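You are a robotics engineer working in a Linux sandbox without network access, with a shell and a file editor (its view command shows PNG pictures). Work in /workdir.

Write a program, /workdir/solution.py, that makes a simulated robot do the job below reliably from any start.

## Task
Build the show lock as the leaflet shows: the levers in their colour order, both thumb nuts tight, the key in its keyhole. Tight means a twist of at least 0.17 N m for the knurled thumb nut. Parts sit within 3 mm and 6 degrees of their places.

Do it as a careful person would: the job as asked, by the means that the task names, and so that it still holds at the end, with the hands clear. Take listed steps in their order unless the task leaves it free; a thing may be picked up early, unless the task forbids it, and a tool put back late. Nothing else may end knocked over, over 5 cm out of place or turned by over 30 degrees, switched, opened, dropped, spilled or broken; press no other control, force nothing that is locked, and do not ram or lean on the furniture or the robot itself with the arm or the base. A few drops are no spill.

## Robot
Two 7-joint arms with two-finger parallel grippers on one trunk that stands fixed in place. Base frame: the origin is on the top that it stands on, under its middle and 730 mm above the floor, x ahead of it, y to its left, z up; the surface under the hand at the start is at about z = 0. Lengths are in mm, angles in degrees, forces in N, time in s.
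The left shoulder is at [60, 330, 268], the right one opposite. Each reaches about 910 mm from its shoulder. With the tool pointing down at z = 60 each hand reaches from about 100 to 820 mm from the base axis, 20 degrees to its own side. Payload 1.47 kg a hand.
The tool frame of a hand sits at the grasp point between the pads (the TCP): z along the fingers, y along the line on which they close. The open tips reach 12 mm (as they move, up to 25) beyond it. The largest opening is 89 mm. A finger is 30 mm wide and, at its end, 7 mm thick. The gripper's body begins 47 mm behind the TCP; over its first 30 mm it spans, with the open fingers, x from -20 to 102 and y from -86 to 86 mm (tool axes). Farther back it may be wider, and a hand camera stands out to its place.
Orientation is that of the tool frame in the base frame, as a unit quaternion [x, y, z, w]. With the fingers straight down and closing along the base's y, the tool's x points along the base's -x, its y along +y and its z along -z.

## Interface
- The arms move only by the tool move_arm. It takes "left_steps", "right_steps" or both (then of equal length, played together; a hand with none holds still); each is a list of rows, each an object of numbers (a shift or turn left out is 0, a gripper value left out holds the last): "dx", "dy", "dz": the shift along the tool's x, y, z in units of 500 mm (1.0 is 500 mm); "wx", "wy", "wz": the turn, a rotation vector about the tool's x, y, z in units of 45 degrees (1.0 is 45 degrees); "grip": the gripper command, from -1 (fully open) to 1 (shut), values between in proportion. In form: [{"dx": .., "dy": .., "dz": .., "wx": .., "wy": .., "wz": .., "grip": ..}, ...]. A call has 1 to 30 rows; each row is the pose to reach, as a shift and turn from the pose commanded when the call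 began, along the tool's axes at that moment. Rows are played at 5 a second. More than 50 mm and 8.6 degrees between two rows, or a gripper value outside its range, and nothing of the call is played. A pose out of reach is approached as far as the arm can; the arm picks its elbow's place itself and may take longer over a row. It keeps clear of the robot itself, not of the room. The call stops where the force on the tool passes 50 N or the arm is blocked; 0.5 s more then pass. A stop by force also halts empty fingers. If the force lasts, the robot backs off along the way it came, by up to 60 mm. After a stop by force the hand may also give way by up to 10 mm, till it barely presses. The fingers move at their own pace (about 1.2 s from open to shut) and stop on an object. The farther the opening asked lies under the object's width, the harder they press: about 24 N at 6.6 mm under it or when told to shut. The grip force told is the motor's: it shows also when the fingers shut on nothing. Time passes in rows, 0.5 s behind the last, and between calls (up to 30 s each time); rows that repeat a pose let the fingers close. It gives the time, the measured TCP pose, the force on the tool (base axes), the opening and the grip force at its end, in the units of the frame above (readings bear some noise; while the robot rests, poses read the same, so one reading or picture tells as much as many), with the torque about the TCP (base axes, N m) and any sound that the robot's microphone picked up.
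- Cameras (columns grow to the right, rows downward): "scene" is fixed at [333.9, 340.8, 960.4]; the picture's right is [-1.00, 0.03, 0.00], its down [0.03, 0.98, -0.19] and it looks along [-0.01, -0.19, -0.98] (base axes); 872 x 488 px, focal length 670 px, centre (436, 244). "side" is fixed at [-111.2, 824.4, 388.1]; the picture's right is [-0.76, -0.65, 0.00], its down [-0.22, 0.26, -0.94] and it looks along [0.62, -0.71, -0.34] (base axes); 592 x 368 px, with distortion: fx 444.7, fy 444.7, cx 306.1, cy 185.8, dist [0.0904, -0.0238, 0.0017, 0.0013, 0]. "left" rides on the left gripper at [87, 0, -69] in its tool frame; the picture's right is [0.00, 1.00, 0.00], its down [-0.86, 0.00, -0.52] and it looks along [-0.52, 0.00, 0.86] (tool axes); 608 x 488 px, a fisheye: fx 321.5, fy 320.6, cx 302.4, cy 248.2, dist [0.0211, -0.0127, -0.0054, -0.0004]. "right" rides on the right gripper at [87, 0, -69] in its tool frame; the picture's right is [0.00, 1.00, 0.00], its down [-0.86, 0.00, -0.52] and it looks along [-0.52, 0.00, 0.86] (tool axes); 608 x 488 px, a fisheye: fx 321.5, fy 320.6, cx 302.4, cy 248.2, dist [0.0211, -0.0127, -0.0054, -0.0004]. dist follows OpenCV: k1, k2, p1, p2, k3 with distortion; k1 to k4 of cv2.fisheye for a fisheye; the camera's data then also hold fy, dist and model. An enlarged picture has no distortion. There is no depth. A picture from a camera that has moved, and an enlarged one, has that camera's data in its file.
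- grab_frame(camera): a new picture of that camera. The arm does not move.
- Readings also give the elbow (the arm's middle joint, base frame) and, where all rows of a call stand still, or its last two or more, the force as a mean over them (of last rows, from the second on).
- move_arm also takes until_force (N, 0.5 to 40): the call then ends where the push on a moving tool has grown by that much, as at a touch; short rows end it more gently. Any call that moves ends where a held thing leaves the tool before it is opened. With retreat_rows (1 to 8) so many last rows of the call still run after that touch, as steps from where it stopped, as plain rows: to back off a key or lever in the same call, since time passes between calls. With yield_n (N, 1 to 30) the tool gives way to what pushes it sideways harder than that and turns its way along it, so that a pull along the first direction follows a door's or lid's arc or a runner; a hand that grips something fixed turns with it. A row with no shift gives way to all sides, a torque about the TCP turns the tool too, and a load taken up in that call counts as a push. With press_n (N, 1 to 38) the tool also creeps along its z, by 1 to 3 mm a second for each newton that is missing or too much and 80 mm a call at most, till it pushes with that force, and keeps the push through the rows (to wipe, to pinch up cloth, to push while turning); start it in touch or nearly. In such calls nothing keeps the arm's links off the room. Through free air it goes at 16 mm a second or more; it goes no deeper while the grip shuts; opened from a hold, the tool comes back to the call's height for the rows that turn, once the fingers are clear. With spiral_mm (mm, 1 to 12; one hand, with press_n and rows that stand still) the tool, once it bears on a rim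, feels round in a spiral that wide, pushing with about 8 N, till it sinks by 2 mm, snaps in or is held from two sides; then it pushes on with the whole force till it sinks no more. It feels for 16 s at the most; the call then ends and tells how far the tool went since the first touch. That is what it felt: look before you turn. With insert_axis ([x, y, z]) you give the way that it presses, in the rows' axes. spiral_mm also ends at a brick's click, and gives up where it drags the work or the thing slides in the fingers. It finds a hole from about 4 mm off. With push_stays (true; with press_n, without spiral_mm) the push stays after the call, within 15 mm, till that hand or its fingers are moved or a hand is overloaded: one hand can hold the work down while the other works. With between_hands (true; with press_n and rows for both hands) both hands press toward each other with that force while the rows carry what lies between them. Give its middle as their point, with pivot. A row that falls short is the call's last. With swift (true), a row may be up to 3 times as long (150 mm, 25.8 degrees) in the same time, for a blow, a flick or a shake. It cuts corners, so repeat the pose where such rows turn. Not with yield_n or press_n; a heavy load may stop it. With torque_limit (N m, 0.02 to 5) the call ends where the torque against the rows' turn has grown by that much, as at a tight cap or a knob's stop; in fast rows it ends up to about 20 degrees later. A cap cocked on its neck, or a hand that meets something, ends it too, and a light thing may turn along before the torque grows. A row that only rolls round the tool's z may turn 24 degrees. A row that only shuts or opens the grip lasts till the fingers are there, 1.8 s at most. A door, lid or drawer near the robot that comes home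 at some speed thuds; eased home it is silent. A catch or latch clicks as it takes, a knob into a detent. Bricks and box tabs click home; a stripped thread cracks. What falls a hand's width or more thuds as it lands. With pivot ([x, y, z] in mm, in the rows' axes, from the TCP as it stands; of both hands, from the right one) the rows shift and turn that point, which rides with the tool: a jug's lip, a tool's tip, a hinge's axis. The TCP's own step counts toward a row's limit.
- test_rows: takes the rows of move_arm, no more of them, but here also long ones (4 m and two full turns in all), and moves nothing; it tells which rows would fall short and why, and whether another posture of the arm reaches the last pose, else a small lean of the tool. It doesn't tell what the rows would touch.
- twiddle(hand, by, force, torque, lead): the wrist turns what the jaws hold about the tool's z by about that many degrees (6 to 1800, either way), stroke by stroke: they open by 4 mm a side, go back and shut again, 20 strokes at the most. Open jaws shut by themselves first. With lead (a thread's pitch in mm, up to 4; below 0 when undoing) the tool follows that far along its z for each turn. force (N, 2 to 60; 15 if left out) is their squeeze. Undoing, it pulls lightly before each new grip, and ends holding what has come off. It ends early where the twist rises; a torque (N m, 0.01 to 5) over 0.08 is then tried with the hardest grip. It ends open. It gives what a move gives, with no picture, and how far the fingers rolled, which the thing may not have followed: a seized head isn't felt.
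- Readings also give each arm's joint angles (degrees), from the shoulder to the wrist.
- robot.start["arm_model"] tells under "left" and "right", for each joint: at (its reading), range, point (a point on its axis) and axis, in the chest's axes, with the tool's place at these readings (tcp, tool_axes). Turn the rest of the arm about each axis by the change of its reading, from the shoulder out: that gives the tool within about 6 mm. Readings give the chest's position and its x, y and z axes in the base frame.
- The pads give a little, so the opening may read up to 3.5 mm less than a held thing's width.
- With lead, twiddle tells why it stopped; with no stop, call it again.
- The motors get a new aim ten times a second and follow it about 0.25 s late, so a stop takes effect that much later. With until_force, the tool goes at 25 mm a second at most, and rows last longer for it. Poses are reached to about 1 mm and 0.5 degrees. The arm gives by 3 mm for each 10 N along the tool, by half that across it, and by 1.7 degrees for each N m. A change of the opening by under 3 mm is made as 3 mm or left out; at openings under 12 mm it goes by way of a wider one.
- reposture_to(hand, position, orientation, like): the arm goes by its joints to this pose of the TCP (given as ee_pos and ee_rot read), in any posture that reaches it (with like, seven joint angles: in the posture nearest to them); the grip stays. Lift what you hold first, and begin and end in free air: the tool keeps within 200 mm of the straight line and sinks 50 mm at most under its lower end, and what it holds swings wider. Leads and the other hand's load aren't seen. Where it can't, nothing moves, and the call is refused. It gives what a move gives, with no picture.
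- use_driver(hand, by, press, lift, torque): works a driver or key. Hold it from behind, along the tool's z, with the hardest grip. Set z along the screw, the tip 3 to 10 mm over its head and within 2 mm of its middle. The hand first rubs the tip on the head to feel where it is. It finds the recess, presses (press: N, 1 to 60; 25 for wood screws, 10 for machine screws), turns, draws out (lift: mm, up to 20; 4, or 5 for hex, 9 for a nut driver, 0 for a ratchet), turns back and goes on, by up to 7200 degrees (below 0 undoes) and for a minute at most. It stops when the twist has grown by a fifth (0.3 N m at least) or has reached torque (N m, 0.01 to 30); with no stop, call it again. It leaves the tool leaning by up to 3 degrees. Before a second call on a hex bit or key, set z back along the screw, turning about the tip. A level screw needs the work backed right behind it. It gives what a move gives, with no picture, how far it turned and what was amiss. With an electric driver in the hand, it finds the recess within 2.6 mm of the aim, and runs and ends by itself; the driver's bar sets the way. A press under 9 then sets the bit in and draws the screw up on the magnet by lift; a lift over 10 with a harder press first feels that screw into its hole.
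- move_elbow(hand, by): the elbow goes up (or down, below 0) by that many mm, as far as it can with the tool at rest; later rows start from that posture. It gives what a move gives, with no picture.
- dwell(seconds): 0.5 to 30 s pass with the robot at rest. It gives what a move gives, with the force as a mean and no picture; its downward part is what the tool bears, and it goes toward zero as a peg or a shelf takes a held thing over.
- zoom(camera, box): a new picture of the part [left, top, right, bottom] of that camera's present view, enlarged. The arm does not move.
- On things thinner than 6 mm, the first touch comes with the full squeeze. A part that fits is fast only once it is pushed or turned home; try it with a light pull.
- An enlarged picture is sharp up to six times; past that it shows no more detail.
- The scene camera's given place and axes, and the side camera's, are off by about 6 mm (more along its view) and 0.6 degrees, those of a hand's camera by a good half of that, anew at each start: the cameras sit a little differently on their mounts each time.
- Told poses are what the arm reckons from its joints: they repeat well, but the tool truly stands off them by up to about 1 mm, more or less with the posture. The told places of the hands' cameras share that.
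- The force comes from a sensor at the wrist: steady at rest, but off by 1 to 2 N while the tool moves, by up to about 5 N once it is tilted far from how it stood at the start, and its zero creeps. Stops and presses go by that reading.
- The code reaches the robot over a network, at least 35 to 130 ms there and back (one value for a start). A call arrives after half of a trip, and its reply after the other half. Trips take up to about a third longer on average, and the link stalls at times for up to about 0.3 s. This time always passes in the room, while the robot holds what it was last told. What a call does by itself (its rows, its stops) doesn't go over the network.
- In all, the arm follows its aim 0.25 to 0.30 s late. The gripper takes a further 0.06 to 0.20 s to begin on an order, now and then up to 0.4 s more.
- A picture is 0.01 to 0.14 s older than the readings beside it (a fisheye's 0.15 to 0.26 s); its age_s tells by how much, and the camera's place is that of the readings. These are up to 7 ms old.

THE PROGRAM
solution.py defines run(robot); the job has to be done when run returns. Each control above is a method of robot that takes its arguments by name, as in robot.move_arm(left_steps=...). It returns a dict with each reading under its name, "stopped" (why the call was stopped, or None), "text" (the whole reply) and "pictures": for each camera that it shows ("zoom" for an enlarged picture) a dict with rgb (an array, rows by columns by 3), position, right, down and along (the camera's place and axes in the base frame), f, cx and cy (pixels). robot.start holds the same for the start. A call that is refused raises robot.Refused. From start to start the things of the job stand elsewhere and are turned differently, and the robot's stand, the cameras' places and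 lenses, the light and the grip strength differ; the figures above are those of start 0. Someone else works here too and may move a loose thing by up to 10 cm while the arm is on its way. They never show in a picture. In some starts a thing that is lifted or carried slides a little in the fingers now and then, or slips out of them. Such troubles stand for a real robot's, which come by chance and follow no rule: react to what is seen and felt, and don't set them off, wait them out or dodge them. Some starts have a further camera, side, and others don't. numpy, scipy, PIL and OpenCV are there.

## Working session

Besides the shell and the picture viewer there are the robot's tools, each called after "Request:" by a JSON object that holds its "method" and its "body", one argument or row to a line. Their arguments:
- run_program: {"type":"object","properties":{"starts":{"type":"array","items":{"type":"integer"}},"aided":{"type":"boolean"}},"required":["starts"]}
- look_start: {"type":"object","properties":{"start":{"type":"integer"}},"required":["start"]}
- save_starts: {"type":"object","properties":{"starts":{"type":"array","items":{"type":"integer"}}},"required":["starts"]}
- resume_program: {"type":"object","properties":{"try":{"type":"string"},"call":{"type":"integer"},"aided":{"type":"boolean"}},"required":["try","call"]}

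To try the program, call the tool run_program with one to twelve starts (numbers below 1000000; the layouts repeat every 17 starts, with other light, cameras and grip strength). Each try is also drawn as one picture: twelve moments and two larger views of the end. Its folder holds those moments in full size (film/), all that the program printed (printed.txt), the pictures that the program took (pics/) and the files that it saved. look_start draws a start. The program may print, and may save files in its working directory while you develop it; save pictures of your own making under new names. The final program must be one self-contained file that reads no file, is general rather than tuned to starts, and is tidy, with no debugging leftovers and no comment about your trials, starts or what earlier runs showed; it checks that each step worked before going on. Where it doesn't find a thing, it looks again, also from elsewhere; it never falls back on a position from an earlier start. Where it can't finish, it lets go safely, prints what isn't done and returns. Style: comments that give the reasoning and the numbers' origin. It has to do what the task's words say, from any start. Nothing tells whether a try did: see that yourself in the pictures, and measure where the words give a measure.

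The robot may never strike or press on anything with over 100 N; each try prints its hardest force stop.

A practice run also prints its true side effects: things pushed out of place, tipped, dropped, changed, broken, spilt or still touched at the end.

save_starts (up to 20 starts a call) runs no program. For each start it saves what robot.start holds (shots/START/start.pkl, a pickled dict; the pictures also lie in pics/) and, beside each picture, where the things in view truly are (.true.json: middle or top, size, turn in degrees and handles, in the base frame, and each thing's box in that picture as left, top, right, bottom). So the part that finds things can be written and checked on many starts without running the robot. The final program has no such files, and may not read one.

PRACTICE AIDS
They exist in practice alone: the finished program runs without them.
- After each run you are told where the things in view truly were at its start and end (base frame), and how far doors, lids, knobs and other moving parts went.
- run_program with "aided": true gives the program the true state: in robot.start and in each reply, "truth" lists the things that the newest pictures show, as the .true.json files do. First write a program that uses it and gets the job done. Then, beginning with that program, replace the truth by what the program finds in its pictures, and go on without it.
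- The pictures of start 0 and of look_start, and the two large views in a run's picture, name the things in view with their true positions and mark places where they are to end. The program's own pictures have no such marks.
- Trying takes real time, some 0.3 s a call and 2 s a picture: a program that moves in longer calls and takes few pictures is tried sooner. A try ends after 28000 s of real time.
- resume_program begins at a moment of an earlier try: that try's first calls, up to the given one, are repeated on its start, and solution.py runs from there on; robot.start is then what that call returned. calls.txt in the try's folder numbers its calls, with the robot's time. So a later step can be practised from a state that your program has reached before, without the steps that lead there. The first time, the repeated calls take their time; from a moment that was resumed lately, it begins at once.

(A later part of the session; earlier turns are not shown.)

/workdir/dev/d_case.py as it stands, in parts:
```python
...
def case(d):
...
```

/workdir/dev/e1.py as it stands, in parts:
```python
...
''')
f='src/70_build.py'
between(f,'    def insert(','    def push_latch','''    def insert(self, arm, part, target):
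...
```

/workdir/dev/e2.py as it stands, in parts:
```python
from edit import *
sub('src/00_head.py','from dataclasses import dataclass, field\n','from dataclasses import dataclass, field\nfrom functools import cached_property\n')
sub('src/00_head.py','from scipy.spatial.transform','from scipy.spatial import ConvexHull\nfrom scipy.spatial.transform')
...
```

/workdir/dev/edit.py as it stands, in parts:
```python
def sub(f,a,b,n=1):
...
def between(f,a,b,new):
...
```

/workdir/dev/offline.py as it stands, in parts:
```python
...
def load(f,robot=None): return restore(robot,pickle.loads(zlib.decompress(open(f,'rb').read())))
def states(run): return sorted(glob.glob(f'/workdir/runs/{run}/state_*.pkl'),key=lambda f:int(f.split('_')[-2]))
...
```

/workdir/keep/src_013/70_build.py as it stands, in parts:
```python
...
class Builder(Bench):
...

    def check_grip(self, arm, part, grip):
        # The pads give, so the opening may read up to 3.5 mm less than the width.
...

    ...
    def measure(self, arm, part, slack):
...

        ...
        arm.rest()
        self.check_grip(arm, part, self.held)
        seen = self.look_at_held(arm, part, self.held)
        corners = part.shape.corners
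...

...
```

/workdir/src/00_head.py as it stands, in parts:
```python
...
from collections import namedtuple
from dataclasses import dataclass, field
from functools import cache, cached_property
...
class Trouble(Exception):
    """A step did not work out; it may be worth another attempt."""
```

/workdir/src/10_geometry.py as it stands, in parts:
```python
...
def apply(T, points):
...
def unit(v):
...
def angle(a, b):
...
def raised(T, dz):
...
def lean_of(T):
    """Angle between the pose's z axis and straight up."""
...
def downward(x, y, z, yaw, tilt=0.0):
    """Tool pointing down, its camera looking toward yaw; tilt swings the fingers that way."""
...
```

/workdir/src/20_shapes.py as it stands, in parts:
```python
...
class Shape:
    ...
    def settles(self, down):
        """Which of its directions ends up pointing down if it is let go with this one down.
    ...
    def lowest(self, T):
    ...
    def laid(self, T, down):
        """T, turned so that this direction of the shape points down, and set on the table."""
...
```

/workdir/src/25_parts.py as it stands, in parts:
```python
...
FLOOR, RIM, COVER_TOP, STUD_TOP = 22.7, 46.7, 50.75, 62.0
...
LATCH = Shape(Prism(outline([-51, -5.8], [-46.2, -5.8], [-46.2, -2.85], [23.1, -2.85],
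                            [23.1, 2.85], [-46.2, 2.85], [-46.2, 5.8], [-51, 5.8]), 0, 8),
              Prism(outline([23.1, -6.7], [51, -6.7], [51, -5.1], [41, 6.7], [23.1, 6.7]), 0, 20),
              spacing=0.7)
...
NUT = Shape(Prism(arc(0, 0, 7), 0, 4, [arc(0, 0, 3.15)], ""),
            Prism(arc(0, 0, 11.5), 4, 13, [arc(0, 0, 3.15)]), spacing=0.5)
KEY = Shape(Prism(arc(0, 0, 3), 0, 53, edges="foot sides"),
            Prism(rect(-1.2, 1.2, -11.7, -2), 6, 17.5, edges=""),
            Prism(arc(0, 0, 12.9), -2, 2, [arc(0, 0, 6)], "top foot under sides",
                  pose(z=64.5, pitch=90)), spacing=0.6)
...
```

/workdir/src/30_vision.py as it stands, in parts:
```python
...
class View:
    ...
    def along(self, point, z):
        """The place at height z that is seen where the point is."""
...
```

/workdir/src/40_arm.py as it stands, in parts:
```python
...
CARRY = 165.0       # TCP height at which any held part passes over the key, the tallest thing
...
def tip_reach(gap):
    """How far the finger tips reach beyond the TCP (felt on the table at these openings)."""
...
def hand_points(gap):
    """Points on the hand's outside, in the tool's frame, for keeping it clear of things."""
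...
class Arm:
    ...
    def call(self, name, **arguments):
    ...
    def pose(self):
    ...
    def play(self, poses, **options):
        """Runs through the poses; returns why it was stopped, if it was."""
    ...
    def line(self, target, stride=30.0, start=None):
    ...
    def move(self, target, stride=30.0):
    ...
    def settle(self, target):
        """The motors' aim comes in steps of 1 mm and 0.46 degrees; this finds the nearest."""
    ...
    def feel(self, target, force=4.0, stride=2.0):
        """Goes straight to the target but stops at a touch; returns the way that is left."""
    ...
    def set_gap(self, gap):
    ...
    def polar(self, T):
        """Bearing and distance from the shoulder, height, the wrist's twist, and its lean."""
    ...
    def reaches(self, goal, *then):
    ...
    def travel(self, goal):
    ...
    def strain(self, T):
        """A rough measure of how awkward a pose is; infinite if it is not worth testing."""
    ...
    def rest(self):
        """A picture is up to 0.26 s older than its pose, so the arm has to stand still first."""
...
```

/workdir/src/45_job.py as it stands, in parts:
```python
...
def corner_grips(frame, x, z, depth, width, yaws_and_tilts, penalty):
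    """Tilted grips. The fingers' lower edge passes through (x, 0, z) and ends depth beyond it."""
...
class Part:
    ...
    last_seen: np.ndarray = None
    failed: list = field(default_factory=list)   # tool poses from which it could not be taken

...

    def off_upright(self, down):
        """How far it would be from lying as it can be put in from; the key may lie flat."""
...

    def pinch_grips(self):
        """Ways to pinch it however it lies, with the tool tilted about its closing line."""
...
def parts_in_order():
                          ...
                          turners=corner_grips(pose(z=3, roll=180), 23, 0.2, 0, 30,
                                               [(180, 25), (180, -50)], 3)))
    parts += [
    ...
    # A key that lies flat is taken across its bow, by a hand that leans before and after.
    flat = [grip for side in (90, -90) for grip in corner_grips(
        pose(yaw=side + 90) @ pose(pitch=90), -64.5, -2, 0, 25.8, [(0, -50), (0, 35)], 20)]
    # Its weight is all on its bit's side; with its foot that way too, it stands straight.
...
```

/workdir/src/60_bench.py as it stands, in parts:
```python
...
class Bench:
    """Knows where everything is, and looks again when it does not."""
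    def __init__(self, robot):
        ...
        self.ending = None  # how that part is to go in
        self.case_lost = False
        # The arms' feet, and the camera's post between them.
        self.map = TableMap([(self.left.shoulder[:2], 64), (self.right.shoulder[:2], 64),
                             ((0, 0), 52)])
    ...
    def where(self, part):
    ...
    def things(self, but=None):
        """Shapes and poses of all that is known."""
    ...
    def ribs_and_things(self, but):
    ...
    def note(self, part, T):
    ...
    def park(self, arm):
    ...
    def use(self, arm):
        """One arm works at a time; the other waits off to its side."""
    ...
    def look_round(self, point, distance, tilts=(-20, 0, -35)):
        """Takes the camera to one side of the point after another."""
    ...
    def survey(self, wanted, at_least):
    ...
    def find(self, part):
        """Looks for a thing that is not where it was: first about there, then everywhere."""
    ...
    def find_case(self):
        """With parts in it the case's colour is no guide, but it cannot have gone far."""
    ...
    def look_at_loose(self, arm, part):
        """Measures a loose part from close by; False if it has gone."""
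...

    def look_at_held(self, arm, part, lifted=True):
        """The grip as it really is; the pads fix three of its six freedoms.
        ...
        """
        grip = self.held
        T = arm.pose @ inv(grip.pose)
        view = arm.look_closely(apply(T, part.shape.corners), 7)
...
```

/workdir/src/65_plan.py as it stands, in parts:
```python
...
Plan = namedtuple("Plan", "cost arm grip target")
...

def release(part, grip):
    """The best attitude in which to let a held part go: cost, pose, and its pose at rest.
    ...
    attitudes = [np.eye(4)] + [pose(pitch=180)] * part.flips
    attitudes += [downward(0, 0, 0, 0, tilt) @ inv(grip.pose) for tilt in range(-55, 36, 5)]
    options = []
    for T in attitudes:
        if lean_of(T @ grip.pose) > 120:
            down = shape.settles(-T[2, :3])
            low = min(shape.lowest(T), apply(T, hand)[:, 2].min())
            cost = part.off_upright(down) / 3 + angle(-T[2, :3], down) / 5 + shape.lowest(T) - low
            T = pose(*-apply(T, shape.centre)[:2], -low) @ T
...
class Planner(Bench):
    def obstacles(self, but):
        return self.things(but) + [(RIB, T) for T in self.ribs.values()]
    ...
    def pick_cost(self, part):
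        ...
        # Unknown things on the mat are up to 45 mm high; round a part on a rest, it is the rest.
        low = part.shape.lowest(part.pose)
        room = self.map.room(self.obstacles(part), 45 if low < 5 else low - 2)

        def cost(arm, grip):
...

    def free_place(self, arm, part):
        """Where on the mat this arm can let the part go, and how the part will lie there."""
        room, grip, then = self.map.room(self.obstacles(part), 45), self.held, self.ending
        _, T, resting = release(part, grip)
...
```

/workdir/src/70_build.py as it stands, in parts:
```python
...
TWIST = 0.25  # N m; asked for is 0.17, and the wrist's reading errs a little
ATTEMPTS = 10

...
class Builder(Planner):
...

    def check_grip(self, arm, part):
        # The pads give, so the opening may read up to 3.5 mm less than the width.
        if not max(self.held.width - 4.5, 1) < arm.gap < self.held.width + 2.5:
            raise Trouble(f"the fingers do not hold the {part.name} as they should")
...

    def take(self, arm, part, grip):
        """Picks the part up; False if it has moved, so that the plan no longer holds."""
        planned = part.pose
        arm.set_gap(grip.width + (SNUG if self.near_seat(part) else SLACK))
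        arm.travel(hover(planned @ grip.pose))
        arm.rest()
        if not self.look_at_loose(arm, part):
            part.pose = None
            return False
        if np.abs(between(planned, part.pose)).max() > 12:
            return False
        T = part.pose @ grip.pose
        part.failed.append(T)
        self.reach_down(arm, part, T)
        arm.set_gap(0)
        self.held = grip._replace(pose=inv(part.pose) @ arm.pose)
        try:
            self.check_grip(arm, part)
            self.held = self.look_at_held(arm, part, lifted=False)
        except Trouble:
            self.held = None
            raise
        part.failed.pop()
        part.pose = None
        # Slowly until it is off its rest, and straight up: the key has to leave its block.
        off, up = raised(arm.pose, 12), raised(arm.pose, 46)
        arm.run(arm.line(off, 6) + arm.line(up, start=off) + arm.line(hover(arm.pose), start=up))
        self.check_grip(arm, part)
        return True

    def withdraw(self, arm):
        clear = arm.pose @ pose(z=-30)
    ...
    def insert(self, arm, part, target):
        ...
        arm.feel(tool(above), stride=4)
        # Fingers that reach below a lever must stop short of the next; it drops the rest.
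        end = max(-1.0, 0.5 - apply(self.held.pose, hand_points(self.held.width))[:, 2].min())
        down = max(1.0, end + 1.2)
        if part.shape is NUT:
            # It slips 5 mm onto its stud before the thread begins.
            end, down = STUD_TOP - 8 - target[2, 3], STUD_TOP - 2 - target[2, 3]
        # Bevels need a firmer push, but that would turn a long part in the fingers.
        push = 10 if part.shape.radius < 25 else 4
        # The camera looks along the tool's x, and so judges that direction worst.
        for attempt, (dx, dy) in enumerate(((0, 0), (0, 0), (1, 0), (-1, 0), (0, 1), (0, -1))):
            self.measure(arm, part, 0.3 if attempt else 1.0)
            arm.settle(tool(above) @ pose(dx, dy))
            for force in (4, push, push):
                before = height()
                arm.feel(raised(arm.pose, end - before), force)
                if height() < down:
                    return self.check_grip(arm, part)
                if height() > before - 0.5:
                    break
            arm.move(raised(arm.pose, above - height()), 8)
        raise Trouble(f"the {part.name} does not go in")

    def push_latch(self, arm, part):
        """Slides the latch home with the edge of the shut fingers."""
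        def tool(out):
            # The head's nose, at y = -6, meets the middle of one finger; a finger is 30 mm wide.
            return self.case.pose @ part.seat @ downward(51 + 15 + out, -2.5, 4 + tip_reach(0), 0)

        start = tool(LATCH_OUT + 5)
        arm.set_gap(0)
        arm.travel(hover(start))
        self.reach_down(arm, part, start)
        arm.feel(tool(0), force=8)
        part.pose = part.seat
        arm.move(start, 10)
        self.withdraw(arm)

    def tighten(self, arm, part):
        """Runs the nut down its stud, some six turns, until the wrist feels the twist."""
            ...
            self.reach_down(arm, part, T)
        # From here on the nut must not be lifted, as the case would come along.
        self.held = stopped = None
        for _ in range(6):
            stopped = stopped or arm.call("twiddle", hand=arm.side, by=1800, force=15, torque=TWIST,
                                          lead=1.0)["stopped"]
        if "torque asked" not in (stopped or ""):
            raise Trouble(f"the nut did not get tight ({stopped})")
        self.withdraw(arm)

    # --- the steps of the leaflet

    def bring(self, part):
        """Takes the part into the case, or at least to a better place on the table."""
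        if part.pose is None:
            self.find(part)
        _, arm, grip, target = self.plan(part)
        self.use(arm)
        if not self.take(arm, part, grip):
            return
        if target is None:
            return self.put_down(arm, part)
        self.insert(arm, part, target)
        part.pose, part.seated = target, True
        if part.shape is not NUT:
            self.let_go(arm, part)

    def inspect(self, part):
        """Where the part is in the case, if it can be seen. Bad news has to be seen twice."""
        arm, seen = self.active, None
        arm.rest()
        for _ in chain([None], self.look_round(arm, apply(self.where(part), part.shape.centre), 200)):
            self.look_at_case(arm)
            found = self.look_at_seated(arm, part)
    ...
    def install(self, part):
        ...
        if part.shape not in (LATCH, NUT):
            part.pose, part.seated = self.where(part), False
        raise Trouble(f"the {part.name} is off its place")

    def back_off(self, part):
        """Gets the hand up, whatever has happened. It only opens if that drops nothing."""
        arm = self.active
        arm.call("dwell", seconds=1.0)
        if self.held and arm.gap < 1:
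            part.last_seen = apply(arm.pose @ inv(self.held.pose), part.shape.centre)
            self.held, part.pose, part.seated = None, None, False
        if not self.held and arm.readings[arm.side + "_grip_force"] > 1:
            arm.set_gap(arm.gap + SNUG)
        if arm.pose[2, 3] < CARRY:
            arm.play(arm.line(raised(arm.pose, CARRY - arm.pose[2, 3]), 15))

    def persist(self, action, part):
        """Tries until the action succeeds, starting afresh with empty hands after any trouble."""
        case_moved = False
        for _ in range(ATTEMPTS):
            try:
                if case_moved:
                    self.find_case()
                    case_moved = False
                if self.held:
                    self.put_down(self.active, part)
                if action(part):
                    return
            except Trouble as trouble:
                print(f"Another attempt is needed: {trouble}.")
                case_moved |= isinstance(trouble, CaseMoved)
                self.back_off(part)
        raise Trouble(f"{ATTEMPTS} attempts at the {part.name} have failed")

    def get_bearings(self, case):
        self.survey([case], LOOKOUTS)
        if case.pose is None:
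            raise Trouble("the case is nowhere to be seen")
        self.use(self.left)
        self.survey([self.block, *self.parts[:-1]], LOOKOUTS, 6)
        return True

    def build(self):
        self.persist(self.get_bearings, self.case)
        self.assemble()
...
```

```bash
cd /workdir/dev && cat > _n.py <<'E'
from edit import *
J='src/45_job.py'
sub(J,"[(180, 25), (180, -50)]","[(180, 25), (0, -50)]")
sub(J,'''    flat = [grip for side in (90, -90) for grip in corner_grips(
        pose(yaw=side + 90) @ pose(pitch=90), -64.5, -2, 0, 25.8, [(0, -50), (0, 35)], 20)]''','''    flat = [grip for side in (0, 180) for grip in corner_grips(
        pose(yaw=side, pitch=90), -64.5, -2, 0, 25.8, [(180, -45), (180, -55), (0, 35)], 20)]''')
P='src/65_plan.py'
sub(P,'''def release(part, grip):''','''def lift(part, T):
    """The way up with a part, slowly off its rest; the key has to leave its block as well."""
    return raised(T, 12), raised(T, 46 if part.shape is KEY else 13), hover(T)


def pushing(grip, out):
    """The shut fingers, leaning as in that grip, with their edge this far from the latch's nose."""
    # The nose, at y = -6, meets the middle of one finger, 16 mm above its tip.
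    return downward(51 + out, -2.5, 20, 0, 180 - lean_of(grip.pose)) @ pose(-15, 0, 16 - tip_reach(0))


def release(part, grip):''')
sub(P,"for tilt in range(-55, 36, 5)]","for tilt in range(-80, 61, 5)]")
sub(P,"        if lean_of(T @ grip.pose) > 120:\n","        if lean_of(T @ grip.pose) > 99:\n")
sub(P,"cost = part.off_upright(down) / 3 + angle(-T[2, :3], down) / 5 + shape.lowest(T) - low","cost = part.off_upright(down) / 3 + angle(-T[2, :3], down) / 8 + shape.lowest(T) - low")
between(P,'    def obstacles','    def free_place','''    def near_seat(self, part, distance=6):
        centre = part.shape.centre
        return lean_of(part.pose) < 15 and distance > np.linalg.norm(
            apply(part.pose, centre) - apply(self.case.pose @ part.seat, centre))

    def endings(self, part):
        """Every way to put the part in that leaves the hand room."""
        # The grips are made to fit the inside of the case; only the key's lean over it.
        room = self.map.room([(shape, T) for shape, T in self.things(part) if part is self.key
                              or np.linalg.norm((T - self.case.pose)[:2, 3]) > 70], 0)
        for arm, grip, turn in product((self.left, self.right), part.grips, part.turns):
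            target = part.seat @ pose(LATCH_OUT * (part.shape is LATCH), yaw=turn)
            T = self.case.pose @ target @ grip.pose
            if room(apply(T, hand_points(grip.width))) >= 2:
                yield Plan(1.5 * arm.strain(T) + grip.penalty + 4 * part.failures(T), arm, grip, target)

    def pick_cost(self, part):
        """Returns a function: how awkward is it for this arm to take the part with this grip?"""
        # Unknown things on the mat are up to 45 mm high; round a part on a rest, it is the rest.
        low = part.shape.lowest(part.pose)
        room = self.map.room(self.ribs_and_things(part), 45 if low < 5 else low - 2)

        def cost(arm, grip):
            T = part.pose @ grip.pose
            if lean_of(T) < 122 or abs(T[2, 1]) > 0.55:
                return np.inf
            points = hand_points(grip.width + self.opening(part))
            margin = room(np.vstack([apply(T, points), apply(T @ pose(z=-40), points)]))
            if self.near_seat(part) and lean_of(grip.pose) > 179:
                # It can be taken out the way it was put in, but not along with the one below it.
                margin = 16 if apply(T, points)[:, 2].min() > low else -1
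            return (arm.strain(T) + 8 * part.failures(T) + 3 * (arm is not self.active)
                    + ((16 - margin) / 3 if margin >= 0 else np.inf))
        return cost

    def opening(self, part):
        in_case = np.abs(apply(inv(self.case.pose) @ part.pose, part.shape.centre)[:2]) < (64, 46)
        return SNUG if in_case.all() else SLACK

    def can_work(self, arm, part, T):
        """The robot keeps clear of its own left foot, so toward that a few mm must be to spare."""
        toward = np.r_[5 * unit(self.left.shoulder[:2] - T[:2, 3]), 0]
        return arm.reaches(hover(T), T, pose(*toward) @ T, *lift(part, T))

    def first_in_reach(self, part, plans, tool_poses):
        """The cheapest plan whose poses its arm can reach, with as few changes of arm as may be."""
        plans, tested = sorted((p for p in plans if p.cost < np.inf), key=lambda p: p.cost), {}
        for arm in dict.fromkeys(p.arm for p in plans):
            self.use(arm)
            for plan in [p for p in plans if p.arm is arm][:80]:
                for T in tool_poses(plan):
                    key = arm.side, (np.round(T, 2) + 0.0).tobytes()
                    if key not in tested:
                        tested[key] = self.can_work(arm, part, T)
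                    if not tested[key]:
                        break
                else:
                    return plan
        return None

    def plan(self, part):
        """How to take the part; the plan has no target if the part has to be moved first."""
        def at_part(plan):
            return [part.pose @ plan.grip.pose]

        def at_case(plan):
            push = [part.seat @ pushing(plan.grip, LATCH_OUT + 5)] * (part.shape is LATCH)
            return [self.case.pose @ T for T in [plan.target @ plan.grip.pose] + push]

        cost, endings = self.pick_cost(part), list(self.endings(part))
        direct = [p._replace(cost=p.cost + cost(p.arm, p.grip)) for p in endings]
        self.ending = self.first_in_reach(part, direct, lambda plan: at_part(plan) + at_case(plan))
        if self.ending:
            return self.ending
        self.ending = self.first_in_reach(part, endings, at_case)
        if not self.ending:
            raise Trouble(f"no arm can reach the place of the {part.name}")
        moves = []
        for grip in chain(part.pinch_grips(), part.turners):
            costs = [cost(arm, grip) for arm in (self.left, self.right)]
            if min(costs) < np.inf:
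                extra = grip.penalty + release(part, grip)[0]
                moves += [Plan(c + extra, arm, grip, None) for c, arm in zip(costs, (self.left, self.right))]
        plan = self.first_in_reach(part, moves, at_part)
        if not plan:
            raise Trouble(f"no arm can get at the {part.name}")
        return plan

''')
sub(P,"self.map.room(self.obstacles(part), 45)","self.map.room(self.ribs_and_things(part), 45)")
sub(J,'''    def off_upright''','''    def failures(self, T):
        return sum(np.abs(between(T, U)).max() < 15 for U in self.failed)

    def off_upright''')
sub(J,"# tool poses from which it could not be taken","# tool poses at which something went wrong")

B='src/70_build.py'
sub(B,"ATTEMPTS = 10","ATTEMPTS = 12")
between(B,'    def take(self','    def withdraw','''    def take(self, arm, part, grip):
        """Picks the part up; False if it has moved, so that the plan no longer holds."""
        planned = part.pose
        arm.set_gap(grip.width + self.opening(part))
        arm.travel(hover(planned @ grip.pose))
        arm.rest()
        if not self.look_at_loose(arm, part):
            part.pose = None
            return False
        T = part.pose @ grip.pose
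        if np.abs(between(planned, part.pose)).max() > 12 or not self.can_work(arm, part, T):
            return False
        part.failed.append(T)
        self.reach_down(arm, part, T)
        if apply(T, hand_points(grip.width))[:, 2].min() - part.shape.lowest(part.pose) < 0.5 > \\
                part.shape.lowest(part.pose) - 1.5:
            # A thin part leaves no margin for the arm's own error, so the tips feel for the table.
            arm.feel(raised(arm.pose, -1.5), force=3, stride=0.7)
        arm.set_gap(0)
        held = grip._replace(pose=inv(part.pose) @ arm.pose)
        self.check_grip(arm, part, held)
        self.held = self.look_at_held(arm, part, held, lifted=False)
        part.failed.pop()
        part.pose, part.last_seen = None, apply(part.pose, part.shape.centre)
        off, up, away = lift(part, arm.pose)
        arm.run(arm.line(off, 6) + arm.line(up, start=off) + arm.line(away, start=up))
        self.check_grip(arm, part, self.held)
        return True

''')
sub(B,'''        if apply(T, hand_points(grip.width))[:, 2].min() - part.shape.lowest(part.pose) < 0.5 > \\
                part.shape.lowest(part.pose) - 1.5:
''','''        low = part.shape.lowest(part.pose)
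        if low < 2 and apply(T, hand_points(grip.width))[:, 2].min() < low + 0.5:
''')
sub(B,'''    def check_grip(self, arm, part):''','''    def check_grip(self, arm, part, grip):''')
sub(B,"max(self.held.width - 4.5, 1) < arm.gap < self.held.width + 2.5","max(grip.width - 4.5, 1) < arm.gap < grip.width + 2.5")
sub(B,"        self.check_grip(arm, part)\n        seen, corners = self.look_at_held(arm, part), part.shape.corners","        self.check_grip(arm, part, self.held)\n        seen, corners = self.look_at_held(arm, part, self.held), part.shape.corners")
sub('src/60_bench.py',"def look_at_held(self, arm, part, lifted=True):","def look_at_held(self, arm, part, grip, lifted=True):")
sub('src/60_bench.py',"        grip = self.held\n        T = arm.pose @ inv(grip.pose)","        T = arm.pose @ inv(grip.pose)")
between(B,'        # Fingers that reach below a lever','    def tighten','''        # Fingers that reach below a lever must stop short of the next; it drops the rest.
        end = max(-1.5, 0.5 - apply(self.held.pose, hand_points(self.held.width))[:, 2].min())
        down = max(0, end) + part.snag / 2 + 0.3
        if part.shape is NUT:
            # It slips 5 mm onto its stud before the thread begins.
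            end, down = STUD_TOP - 8 - target[2, 3], STUD_TOP - 2 - target[2, 3]
        # Bevels need a firmer push, but that would turn a long part in the fingers.
        push = 10 if part.shape.radius < 25 else 4
        part.failed.append(tool(0))
        # The camera looks along the tool's x, and so judges that direction worst.
        for attempt, (dx, dy) in enumerate(((0, 0), (0, 0), (1, 0), (-1, 0), (0, 1), (0, -1))):
            self.measure(arm, part, 0.3 if attempt else 1.0)
            arm.settle(pose(*tool(0)[:3, :2] @ (dx, dy)) @ tool(above))
            for force in (4, push, push):
                before = height()
                arm.feel(raised(arm.pose, end - before), force)
                if not end + 2.5 < height() < before - 0.5:
                    break
            if height() < down:
                part.failed.pop()
                return self.check_grip(arm, part, self.held)
            arm.move(raised(arm.pose, above - height()), 8)
        raise Trouble(f"the {part.name} does not go in")

    def push_latch(self, arm, part):
        """Slides the latch home with the edge of the shut fingers."""
        start, home = (self.case.pose @ part.seat @ pushing(self.ending.grip, out)
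                       for out in (LATCH_OUT + 5, 0))
        arm.set_gap(0)
        arm.travel(hover(start))
        self.reach_down(arm, part, start)
        arm.feel(home, force=8)
        part.pose = part.seat
        arm.move(start, 10)
        self.withdraw(arm)

''')
between(B,'        # From here on the nut','    # --- the steps','''        # From here on the nut must not be lifted, as the case would come along.
        self.held = None
        for _ in range(6):
            stopped = arm.call("twiddle", hand=arm.side, by=1800, force=15, torque=TWIST,
                               lead=1.0)["stopped"]
            if stopped:
                break
        if "torque asked" not in (stopped or ""):
            raise Trouble(f"the nut did not get tight ({stopped})")
        self.withdraw(arm)

''')
between(B,'    def bring(self','    def inspect','''    def bring(self, part):
        """Takes the part into the case, or at least to a better place on the table."""
        if part.pose is None:
            self.find(part)
            T = inv(self.case.pose) @ part.pose
            if in_place(part, T) or part.shape in (LATCH, NUT) and self.near_seat(part, 16):
                # It has slipped from the fingers right into its place.
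                part.pose, part.seated = T, True
                return self.use(self.ending.arm)
        _, arm, grip, target = self.plan(part)
        self.use(arm)
        if not self.take(arm, part, grip):
            return
        if target is None:
            return self.put_down(arm, part)
        self.insert(arm, part, target)
        part.pose, part.seated = target, True
        if part.shape is not NUT:
            self.let_go(arm, part)

''')
sub(B,"self.look_round(arm, apply(self.where(part), part.shape.centre), 200)","self.look_round(apply(self.where(part), part.shape.centre), 200)")
sub(B,'''            part.pose, part.seated = self.where(part), False
''','''            self.note(part, self.where(part))
            part.seated = False
''')
between(B,'    def back_off',None,'''    def back_off(self, part):
        """Gets the hand up, whatever has happened. It only opens if that drops nothing."""
        arm = self.active
        arm.call("dwell", seconds=1.0)
        if self.held and arm.gap < 1:
            part.last_seen = apply(arm.pose @ inv(self.held.pose), part.shape.centre)
            self.held, part.pose, part.seated = None, None, False
        if not self.held and arm.readings[arm.side + "_grip_force"] > 1:
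            arm.set_gap(arm.gap + SNUG)
        # Close to the robot's own body, a leaning hand may only get out along its fingers.
        for back in (0, 40):
            if arm.pose[2, 3] < CARRY - 20:
                T = arm.pose @ pose(z=-back)
                arm.play(arm.line(T, 15) + arm.line(raised(T, CARRY - T[2, 3]), 15, T))

    def recover(self, part):
        """Ends with the case found and the hands empty."""
        self.back_off(part)
        if self.case_lost:
            self.find_case()
        if self.held:
            self.put_down(self.active, part)

    def persist(self, action, part):
        """Tries until the action succeeds, starting afresh after any trouble."""
        self.current, troubled = part, False
        for _ in range(ATTEMPTS):
            try:
                if troubled:
                    self.recover(part)
                troubled = False
                if action(part):
                    return
            except Trouble as trouble:
                print(f"Another attempt is needed: {trouble}.")
                troubled = True
        raise Trouble(f"{ATTEMPTS} attempts at the {part.name} have failed")

    def get_bearings(self, case):
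        if case.pose is None:
            self.survey([case], 1)
        if case.pose is None:
            raise Trouble("the case is nowhere to be seen")
        self.use(self.left)
        self.survey([self.block, *self.parts[:-1]], 6)
        return True

    def assemble(self):
        for part in self.parts:
            if part not in self.done:
                self.persist(self.install, part)
                self.done.append(part)

    def stand_down(self):
        """Sets down whatever is still held, if need be just where it is, and clears the hands."""
        arm = self.active
        with suppress(Trouble):
            self.recover(self.current)
        with suppress(Trouble):
            if self.held:
                arm.feel(raised(arm.pose, -arm.pose[2, 3]), stride=5)
                self.let_go(arm, self.current)
        with suppress(Trouble):
            self.park(self.active)


def run(robot):
    builder = Builder(robot)
    try:
        builder.persist(builder.get_bearings, builder.case)
        builder.assemble()
        print("The lock is built.")
    except Trouble as trouble:
        missing = ", ".join(part.name for part in builder.parts if part not in builder.done)
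        print(f"Giving up: {trouble}. Not done: {missing}.")
    builder.stand_down()
''')
sub('src/60_bench.py',"        self.case_lost = False\n        # The arms'","        self.case_lost = False\n        self.current, self.done = self.case, []\n        # The arms'")
sub('src/00_head.py',"from dataclasses","from contextlib import suppress\nfrom dataclasses")
E
python3 _n.py && rm _n.py && cat > t7.py <<'E'
from offline import *
import time
b=load(states('014_start3')[0])
Arm.reaches=lambda s,*a:True
Bench.use=lambda s,a:None
def show(p,T):
    for k in range(4):
        b.note(p,T); t=time.time()
        try: r=b.plan(p)
        except Trouble as e: print('   ',p.name,P(T),e); return
        if r.target is not None: print('   ',p.name,P(p.pose),'direct',r.arm.side,r.arm.polar(p.pose@r.grip.pose).round(),r.arm.polar(b.case.pose@r.target@r.grip.pose).round()); return
        b.held=r.grip
        try: A,T=b.free_place(r.arm,p)
        except Trouble as e: print(e); return
        b.held=None
        print('   ',p.name,P(p.pose),r.arm.side,f'cost {r.cost:.1f} w{r.grip.width} pen{r.grip.penalty:.1f}',r.arm.polar(p.pose@r.grip.pose).round()[2:],'->',r.arm.polar(A@r.grip.pose).round()[2:],'drop %.1f'%p.shape.lowest(A),f'lean {lean_of(A):.0f}->{lean_of(T):.0f}',f'{time.time()-t:.1f}s')
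n={p.name.split()[0]:p for p in b.parts}
print([(p.name,P(p.pose)) for p in b.parts[:4]+b.parts[11:]])
for k in ('latch','bolt','sleeve','follower'): n[k].pose=None
n['key'].last_seen=np.zeros(3)
for name,d in (('sleeve',(0,1,0)),('follower',(1,0,0)),('follower',(.9,.4,.16)),('follower',(0,0,1)),('nut',(0,0,1)),('nut',(1,0,0)),('latch',(0,1,0)),('latch',(0,-1,0)),('latch',(0,0,1)),('bolt',(0,1,0)),('bolt',(0,0,1)),('collar',(1,0,0)),('red',(0,0,1)),('red',(0,0,-1)),('key',(1,0,0)),('key',(-1,0,0))):
    if len(sys.argv)>1 and name not in sys.argv: continue
    p=n[name]; old=p.pose; print(name,d); show(p,p.shape.laid(pose(300,330,0,30),p.shape.settles(np.array(d,float)))); p.pose=old
E
python3 t7.py
```

```text
[('latch bar', '(321.0,375.4,0.0 y-110.6 l0.1)'), ('bolt', '(212.3,304.4,-0.7 y-3.2 l0.4)'), ('sleeve', '(208.8,47.9,-0.3 y95.2 l0.1)'), ('follower', '(236.6,-110.4,0.1 y61.6 l0.2)'), ('nut', '(381.2,178.1,-0.1 y0.1 l0.0)'), ('nut', '(386.0,425.5,0.0 y1.1 l0.1)'), ('key', 'None')]
sleeve (0, 1, 0)
    sleeve (305.0,319.9,7.5 y26.3 l90.0) left cost 4.1 w15 pen1.2 [ 26. -62.   0.   0.  -0.] -> [27. 56. -0. 70. -0.] drop 0.3 lean 160->180 0.7s
    sleeve (339.9,359.8,0.0 y-33.7 l0.0) direct left [   7.  283.   38. -130.    0.   -0.   -0.] [-52. 257.  61. -46.   0.   0.  -0.]
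follower (1, 0, 0)
    follower (286.7,321.2,9.5 y-56.4 l90.0) left cost 2.5 w13.6 pen1.2 [26. 31. -0.  0.  0.] -> [ 42. -57.   0.  80.  -0.] drop -0.0 lean 10->0 0.5s
    follower (360.0,120.0,0.0 y-93.6 l0.0) direct right [ 56. 541.  51. -50.   0.  -0.   0.] [ 77. 528.  73.  16.  -0.  -0.  -0.]
follower (0.9, 0.4, 0.16)
    follower (290.8,316.9,9.5 y-35.0 l90.0) left cost 2.6 w13.6 pen1.2 [26. 51.  0.  0.  0.] -> [ 42. -57.   0.  80.   0.] drop -0.0 lean 10->0 0.5s
    follower (360.0,120.0,0.0 y-115.0 l0.0) direct right [ 56. 541.  51. -71.  -0.  -0.   0.] [ 77. 528.  73.  16.  -0.  -0.  -0.]
follower (0, 0, 1)
    follower (300.0,330.1,32.0 y-30.0 l179.8) left cost 35.1 w13.6 pen2.0 [50. -0. -0. -0.  0.] -> [27. 72.  0. 65. -0.] drop 0.0 lean 115->90 1.7s
    follower (224.0,-120.1,9.5 y-89.7 l90.0) left cost 7.3 w13.6 pen1.2 [26. 66.  0.  0.  0.] -> [ 42. -57.  -0.  80.  -0.] drop -0.0 lean 10->0 0.5s
    follower (360.0,120.0,0.0 y122.1 l0.0) direct right [ 56. 541.  51. -14.   0.  -0.  -0.] [ 77. 528.  73.  16.  -0.  -0.  -0.]
nut (0, 0, 1)
    nut (300.0,330.0,13.0 y-30.0 l179.8) left cost 36.1 w23 pen3.6 [26. -0. -0. -0.  0.] -> [29. 56. -0. 70.  0.] drop 0.0 lean 110->90 0.9s
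    nut (316.7,354.4,11.5 y-30.3 l90.0) left cost 4.3 w23 pen1.0 [28. 51.  0. -0. -0.] -> [27. 95.  0. 65. -0.] drop -0.0 lean 25->0 0.7s
    nut (240.0,-40.0,0.0 y-120.6 l0.0) direct left [-64. 411.  30.   3.   0.   0.  -0.] [-38. 269.  81. -10.  -0.   0.   0.]
nut (1, 0, 0)
    nut (294.6,326.4,11.5 y-56.3 l90.0) left cost 4.2 w23 pen1.0 [28. 32. -0. -0. -0.] -> [ 27. -74.   0.  65.  -0.] drop -0.0 lean 25->0 0.7s
    nut (160.0,-100.0,0.0 y-153.7 l0.0) direct left [-77. 441.  30.   3.  -0.  -0.  -0.] [-38. 269.  81. -10.  -0.   0.   0.]
latch (0, 1, 0)
    latch bar (305.1,321.4,6.4 y30.7 l90.0) left cost 3.9 w27.9 pen1.0 [ 27. 114.   0.  -0.  -0.] -> [34. 98.  0. 70. -0.] drop 0.0 lean 20->0 0.6s
    latch bar (220.0,-40.0,0.0 y-60.7 l0.0) direct right [ 54. 311.  28.  65.  -0.  -0.   0.] [ 64. 561.  51. 108.   0.  -0.   0.]
latch (0, -1, 0)
    latch bar (295.1,338.7,6.4 y29.3 l90.0) left cost 7.2 w27.9 pen4.5 [ 26. -62.   0.   0.  -0.] -> [  33. -137.   -0.   70.   -0.] drop 0.0 lean 20->0 0.5s
    latch bar (180.0,0.0,0.0 y-119.3 l0.0) direct left [-75. 380.  28. 136.  -0.   0.  -0.] [ -32.  290.   51. -155.    0.   -0.    0.]
latch (0, 0, 1)
    latch bar (301.4,330.8,16.1 y-150.0 l170.8) right cost 15.4 w13.4 pen2.5 [ 30. 139.  -0. -15.   0.] -> [ 75. -54.   0.  80.   0.] drop 0.0 lean 76->0 0.6s
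    latch bar (240.0,-120.0,0.0 y180.0 l0.0) direct left [-73. 470.  28.  73.  -0.  -0.  -0.] [ -32.  290.   51. -155.    0.   -0.    0.]
bolt (0, 1, 0)
    bolt (305.4,320.7,10.8 y30.0 l90.0) left cost 4.2 w37.4 pen1.0 [ 26. 113.   0.   0.   0.] -> [33. 97.  0. 70. -0.] drop 0.0 lean 20->1 0.7s
    bolt (220.0,-39.9,0.3 y-59.8 l0.9) direct left [-66. 440.  31. -84.  -1.  -0.  -0.] [-40. 286.  54. -58.   0.   0.  -0.]
bolt (0, 0, 1)
    bolt (299.7,329.8,21.5 y-150.0 l179.0) left cost 17.0 w21.6 pen4.9 [ 30.  34.   0. -35.   0.] -> [27. 99. -0. 70.  0.] drop 2.5 lean 74->1 0.5s
    bolt (219.9,-60.0,0.3 y30.0 l0.9) direct left [-63. 418.  31.   3.  -1.   0.   0.] [-40. 286.  54. -58.   0.   0.  -0.]
collar (1, 0, 0)
    collar (297.9,328.6,7.5 y-56.3 l90.0) left cost 7.7 w15 pen2.2 [26. 32. -0. -0. -0.] -> [ 24. -75.   0.  65.  -0.] drop 2.3 lean 25->0 0.8s
    collar (160.0,-100.0,-0.4 y-153.7 l0.0) direct left [-77. 441.  26.   3.  -0.  -0.  -0.] [-51. 222.  67.   4.  -0.   0.   0.]
red (0, 0, 1)
there is no free place for the red lever
red (0, 0, -1)
    red lever (300.0,330.0,0.0 y30.0 l0.0) direct left [  3. 264.  25.  27.   0.   0.  -0.] [-44. 259.  52.  36.  -0.   0.   0.]
key (1, 0, 0)
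    key (265.1,313.3,3.0 y115.5 l90.0) direct left [  2. 266.  30.  26.   5. -35.   2.] [-57. 241.  89.  49.  -0.  55.   0.]
key (-1, 0, 0)
    key (331.9,351.9,3.0 y-55.5 l90.0) direct right [ 71. 679.  30. 140.  -5. -35.  -2.] [ 68. 488.  89. 105.   0.  55.  -0.]
```

```bash
cd /workdir; wc -l src/*.py; ls dev runs
```

```text
   28 src/00_head.py
   62 src/10_geometry.py
  181 src/20_shapes.py
   71 src/25_parts.py
  182 src/30_vision.py
   33 src/35_colour.py
  251 src/40_arm.py
  129 src/45_job.py
  183 src/50_table.py
  314 src/60_bench.py
  161 src/65_plan.py
  298 src/70_build.py
 1893 total
dev:
above.png
build.sh
d_case.py
d_parts.py
d_parts2.py
debug.py
dims.py
e1.py
e2.py
edit.py
env.py
fix0.pkl
gather.py
lg.sh
logs.py
mkres.py
mont.py
offline.py
om.py
ortho.py
p_fine.py
probe_lib.py
t1.py
t2.py
t3.py
t4.py
t5.py
t6.py
t7.py
t8.py
t9.py
t_col.py
t_lab.py
t_p2.py
t_patch.py
t_ring.py

runs:
002_start0
003_start0
004_start0
005_start0
006_start0
007_start1
007_start15
007_start6
007_start9
008_start18
008_start30
009_start11
010_start11
011_start11
012_start11
013_start11
013_start13
013_start16
014_start1
014_start14
014_start2
014_start3
014_start7
014_start8
```

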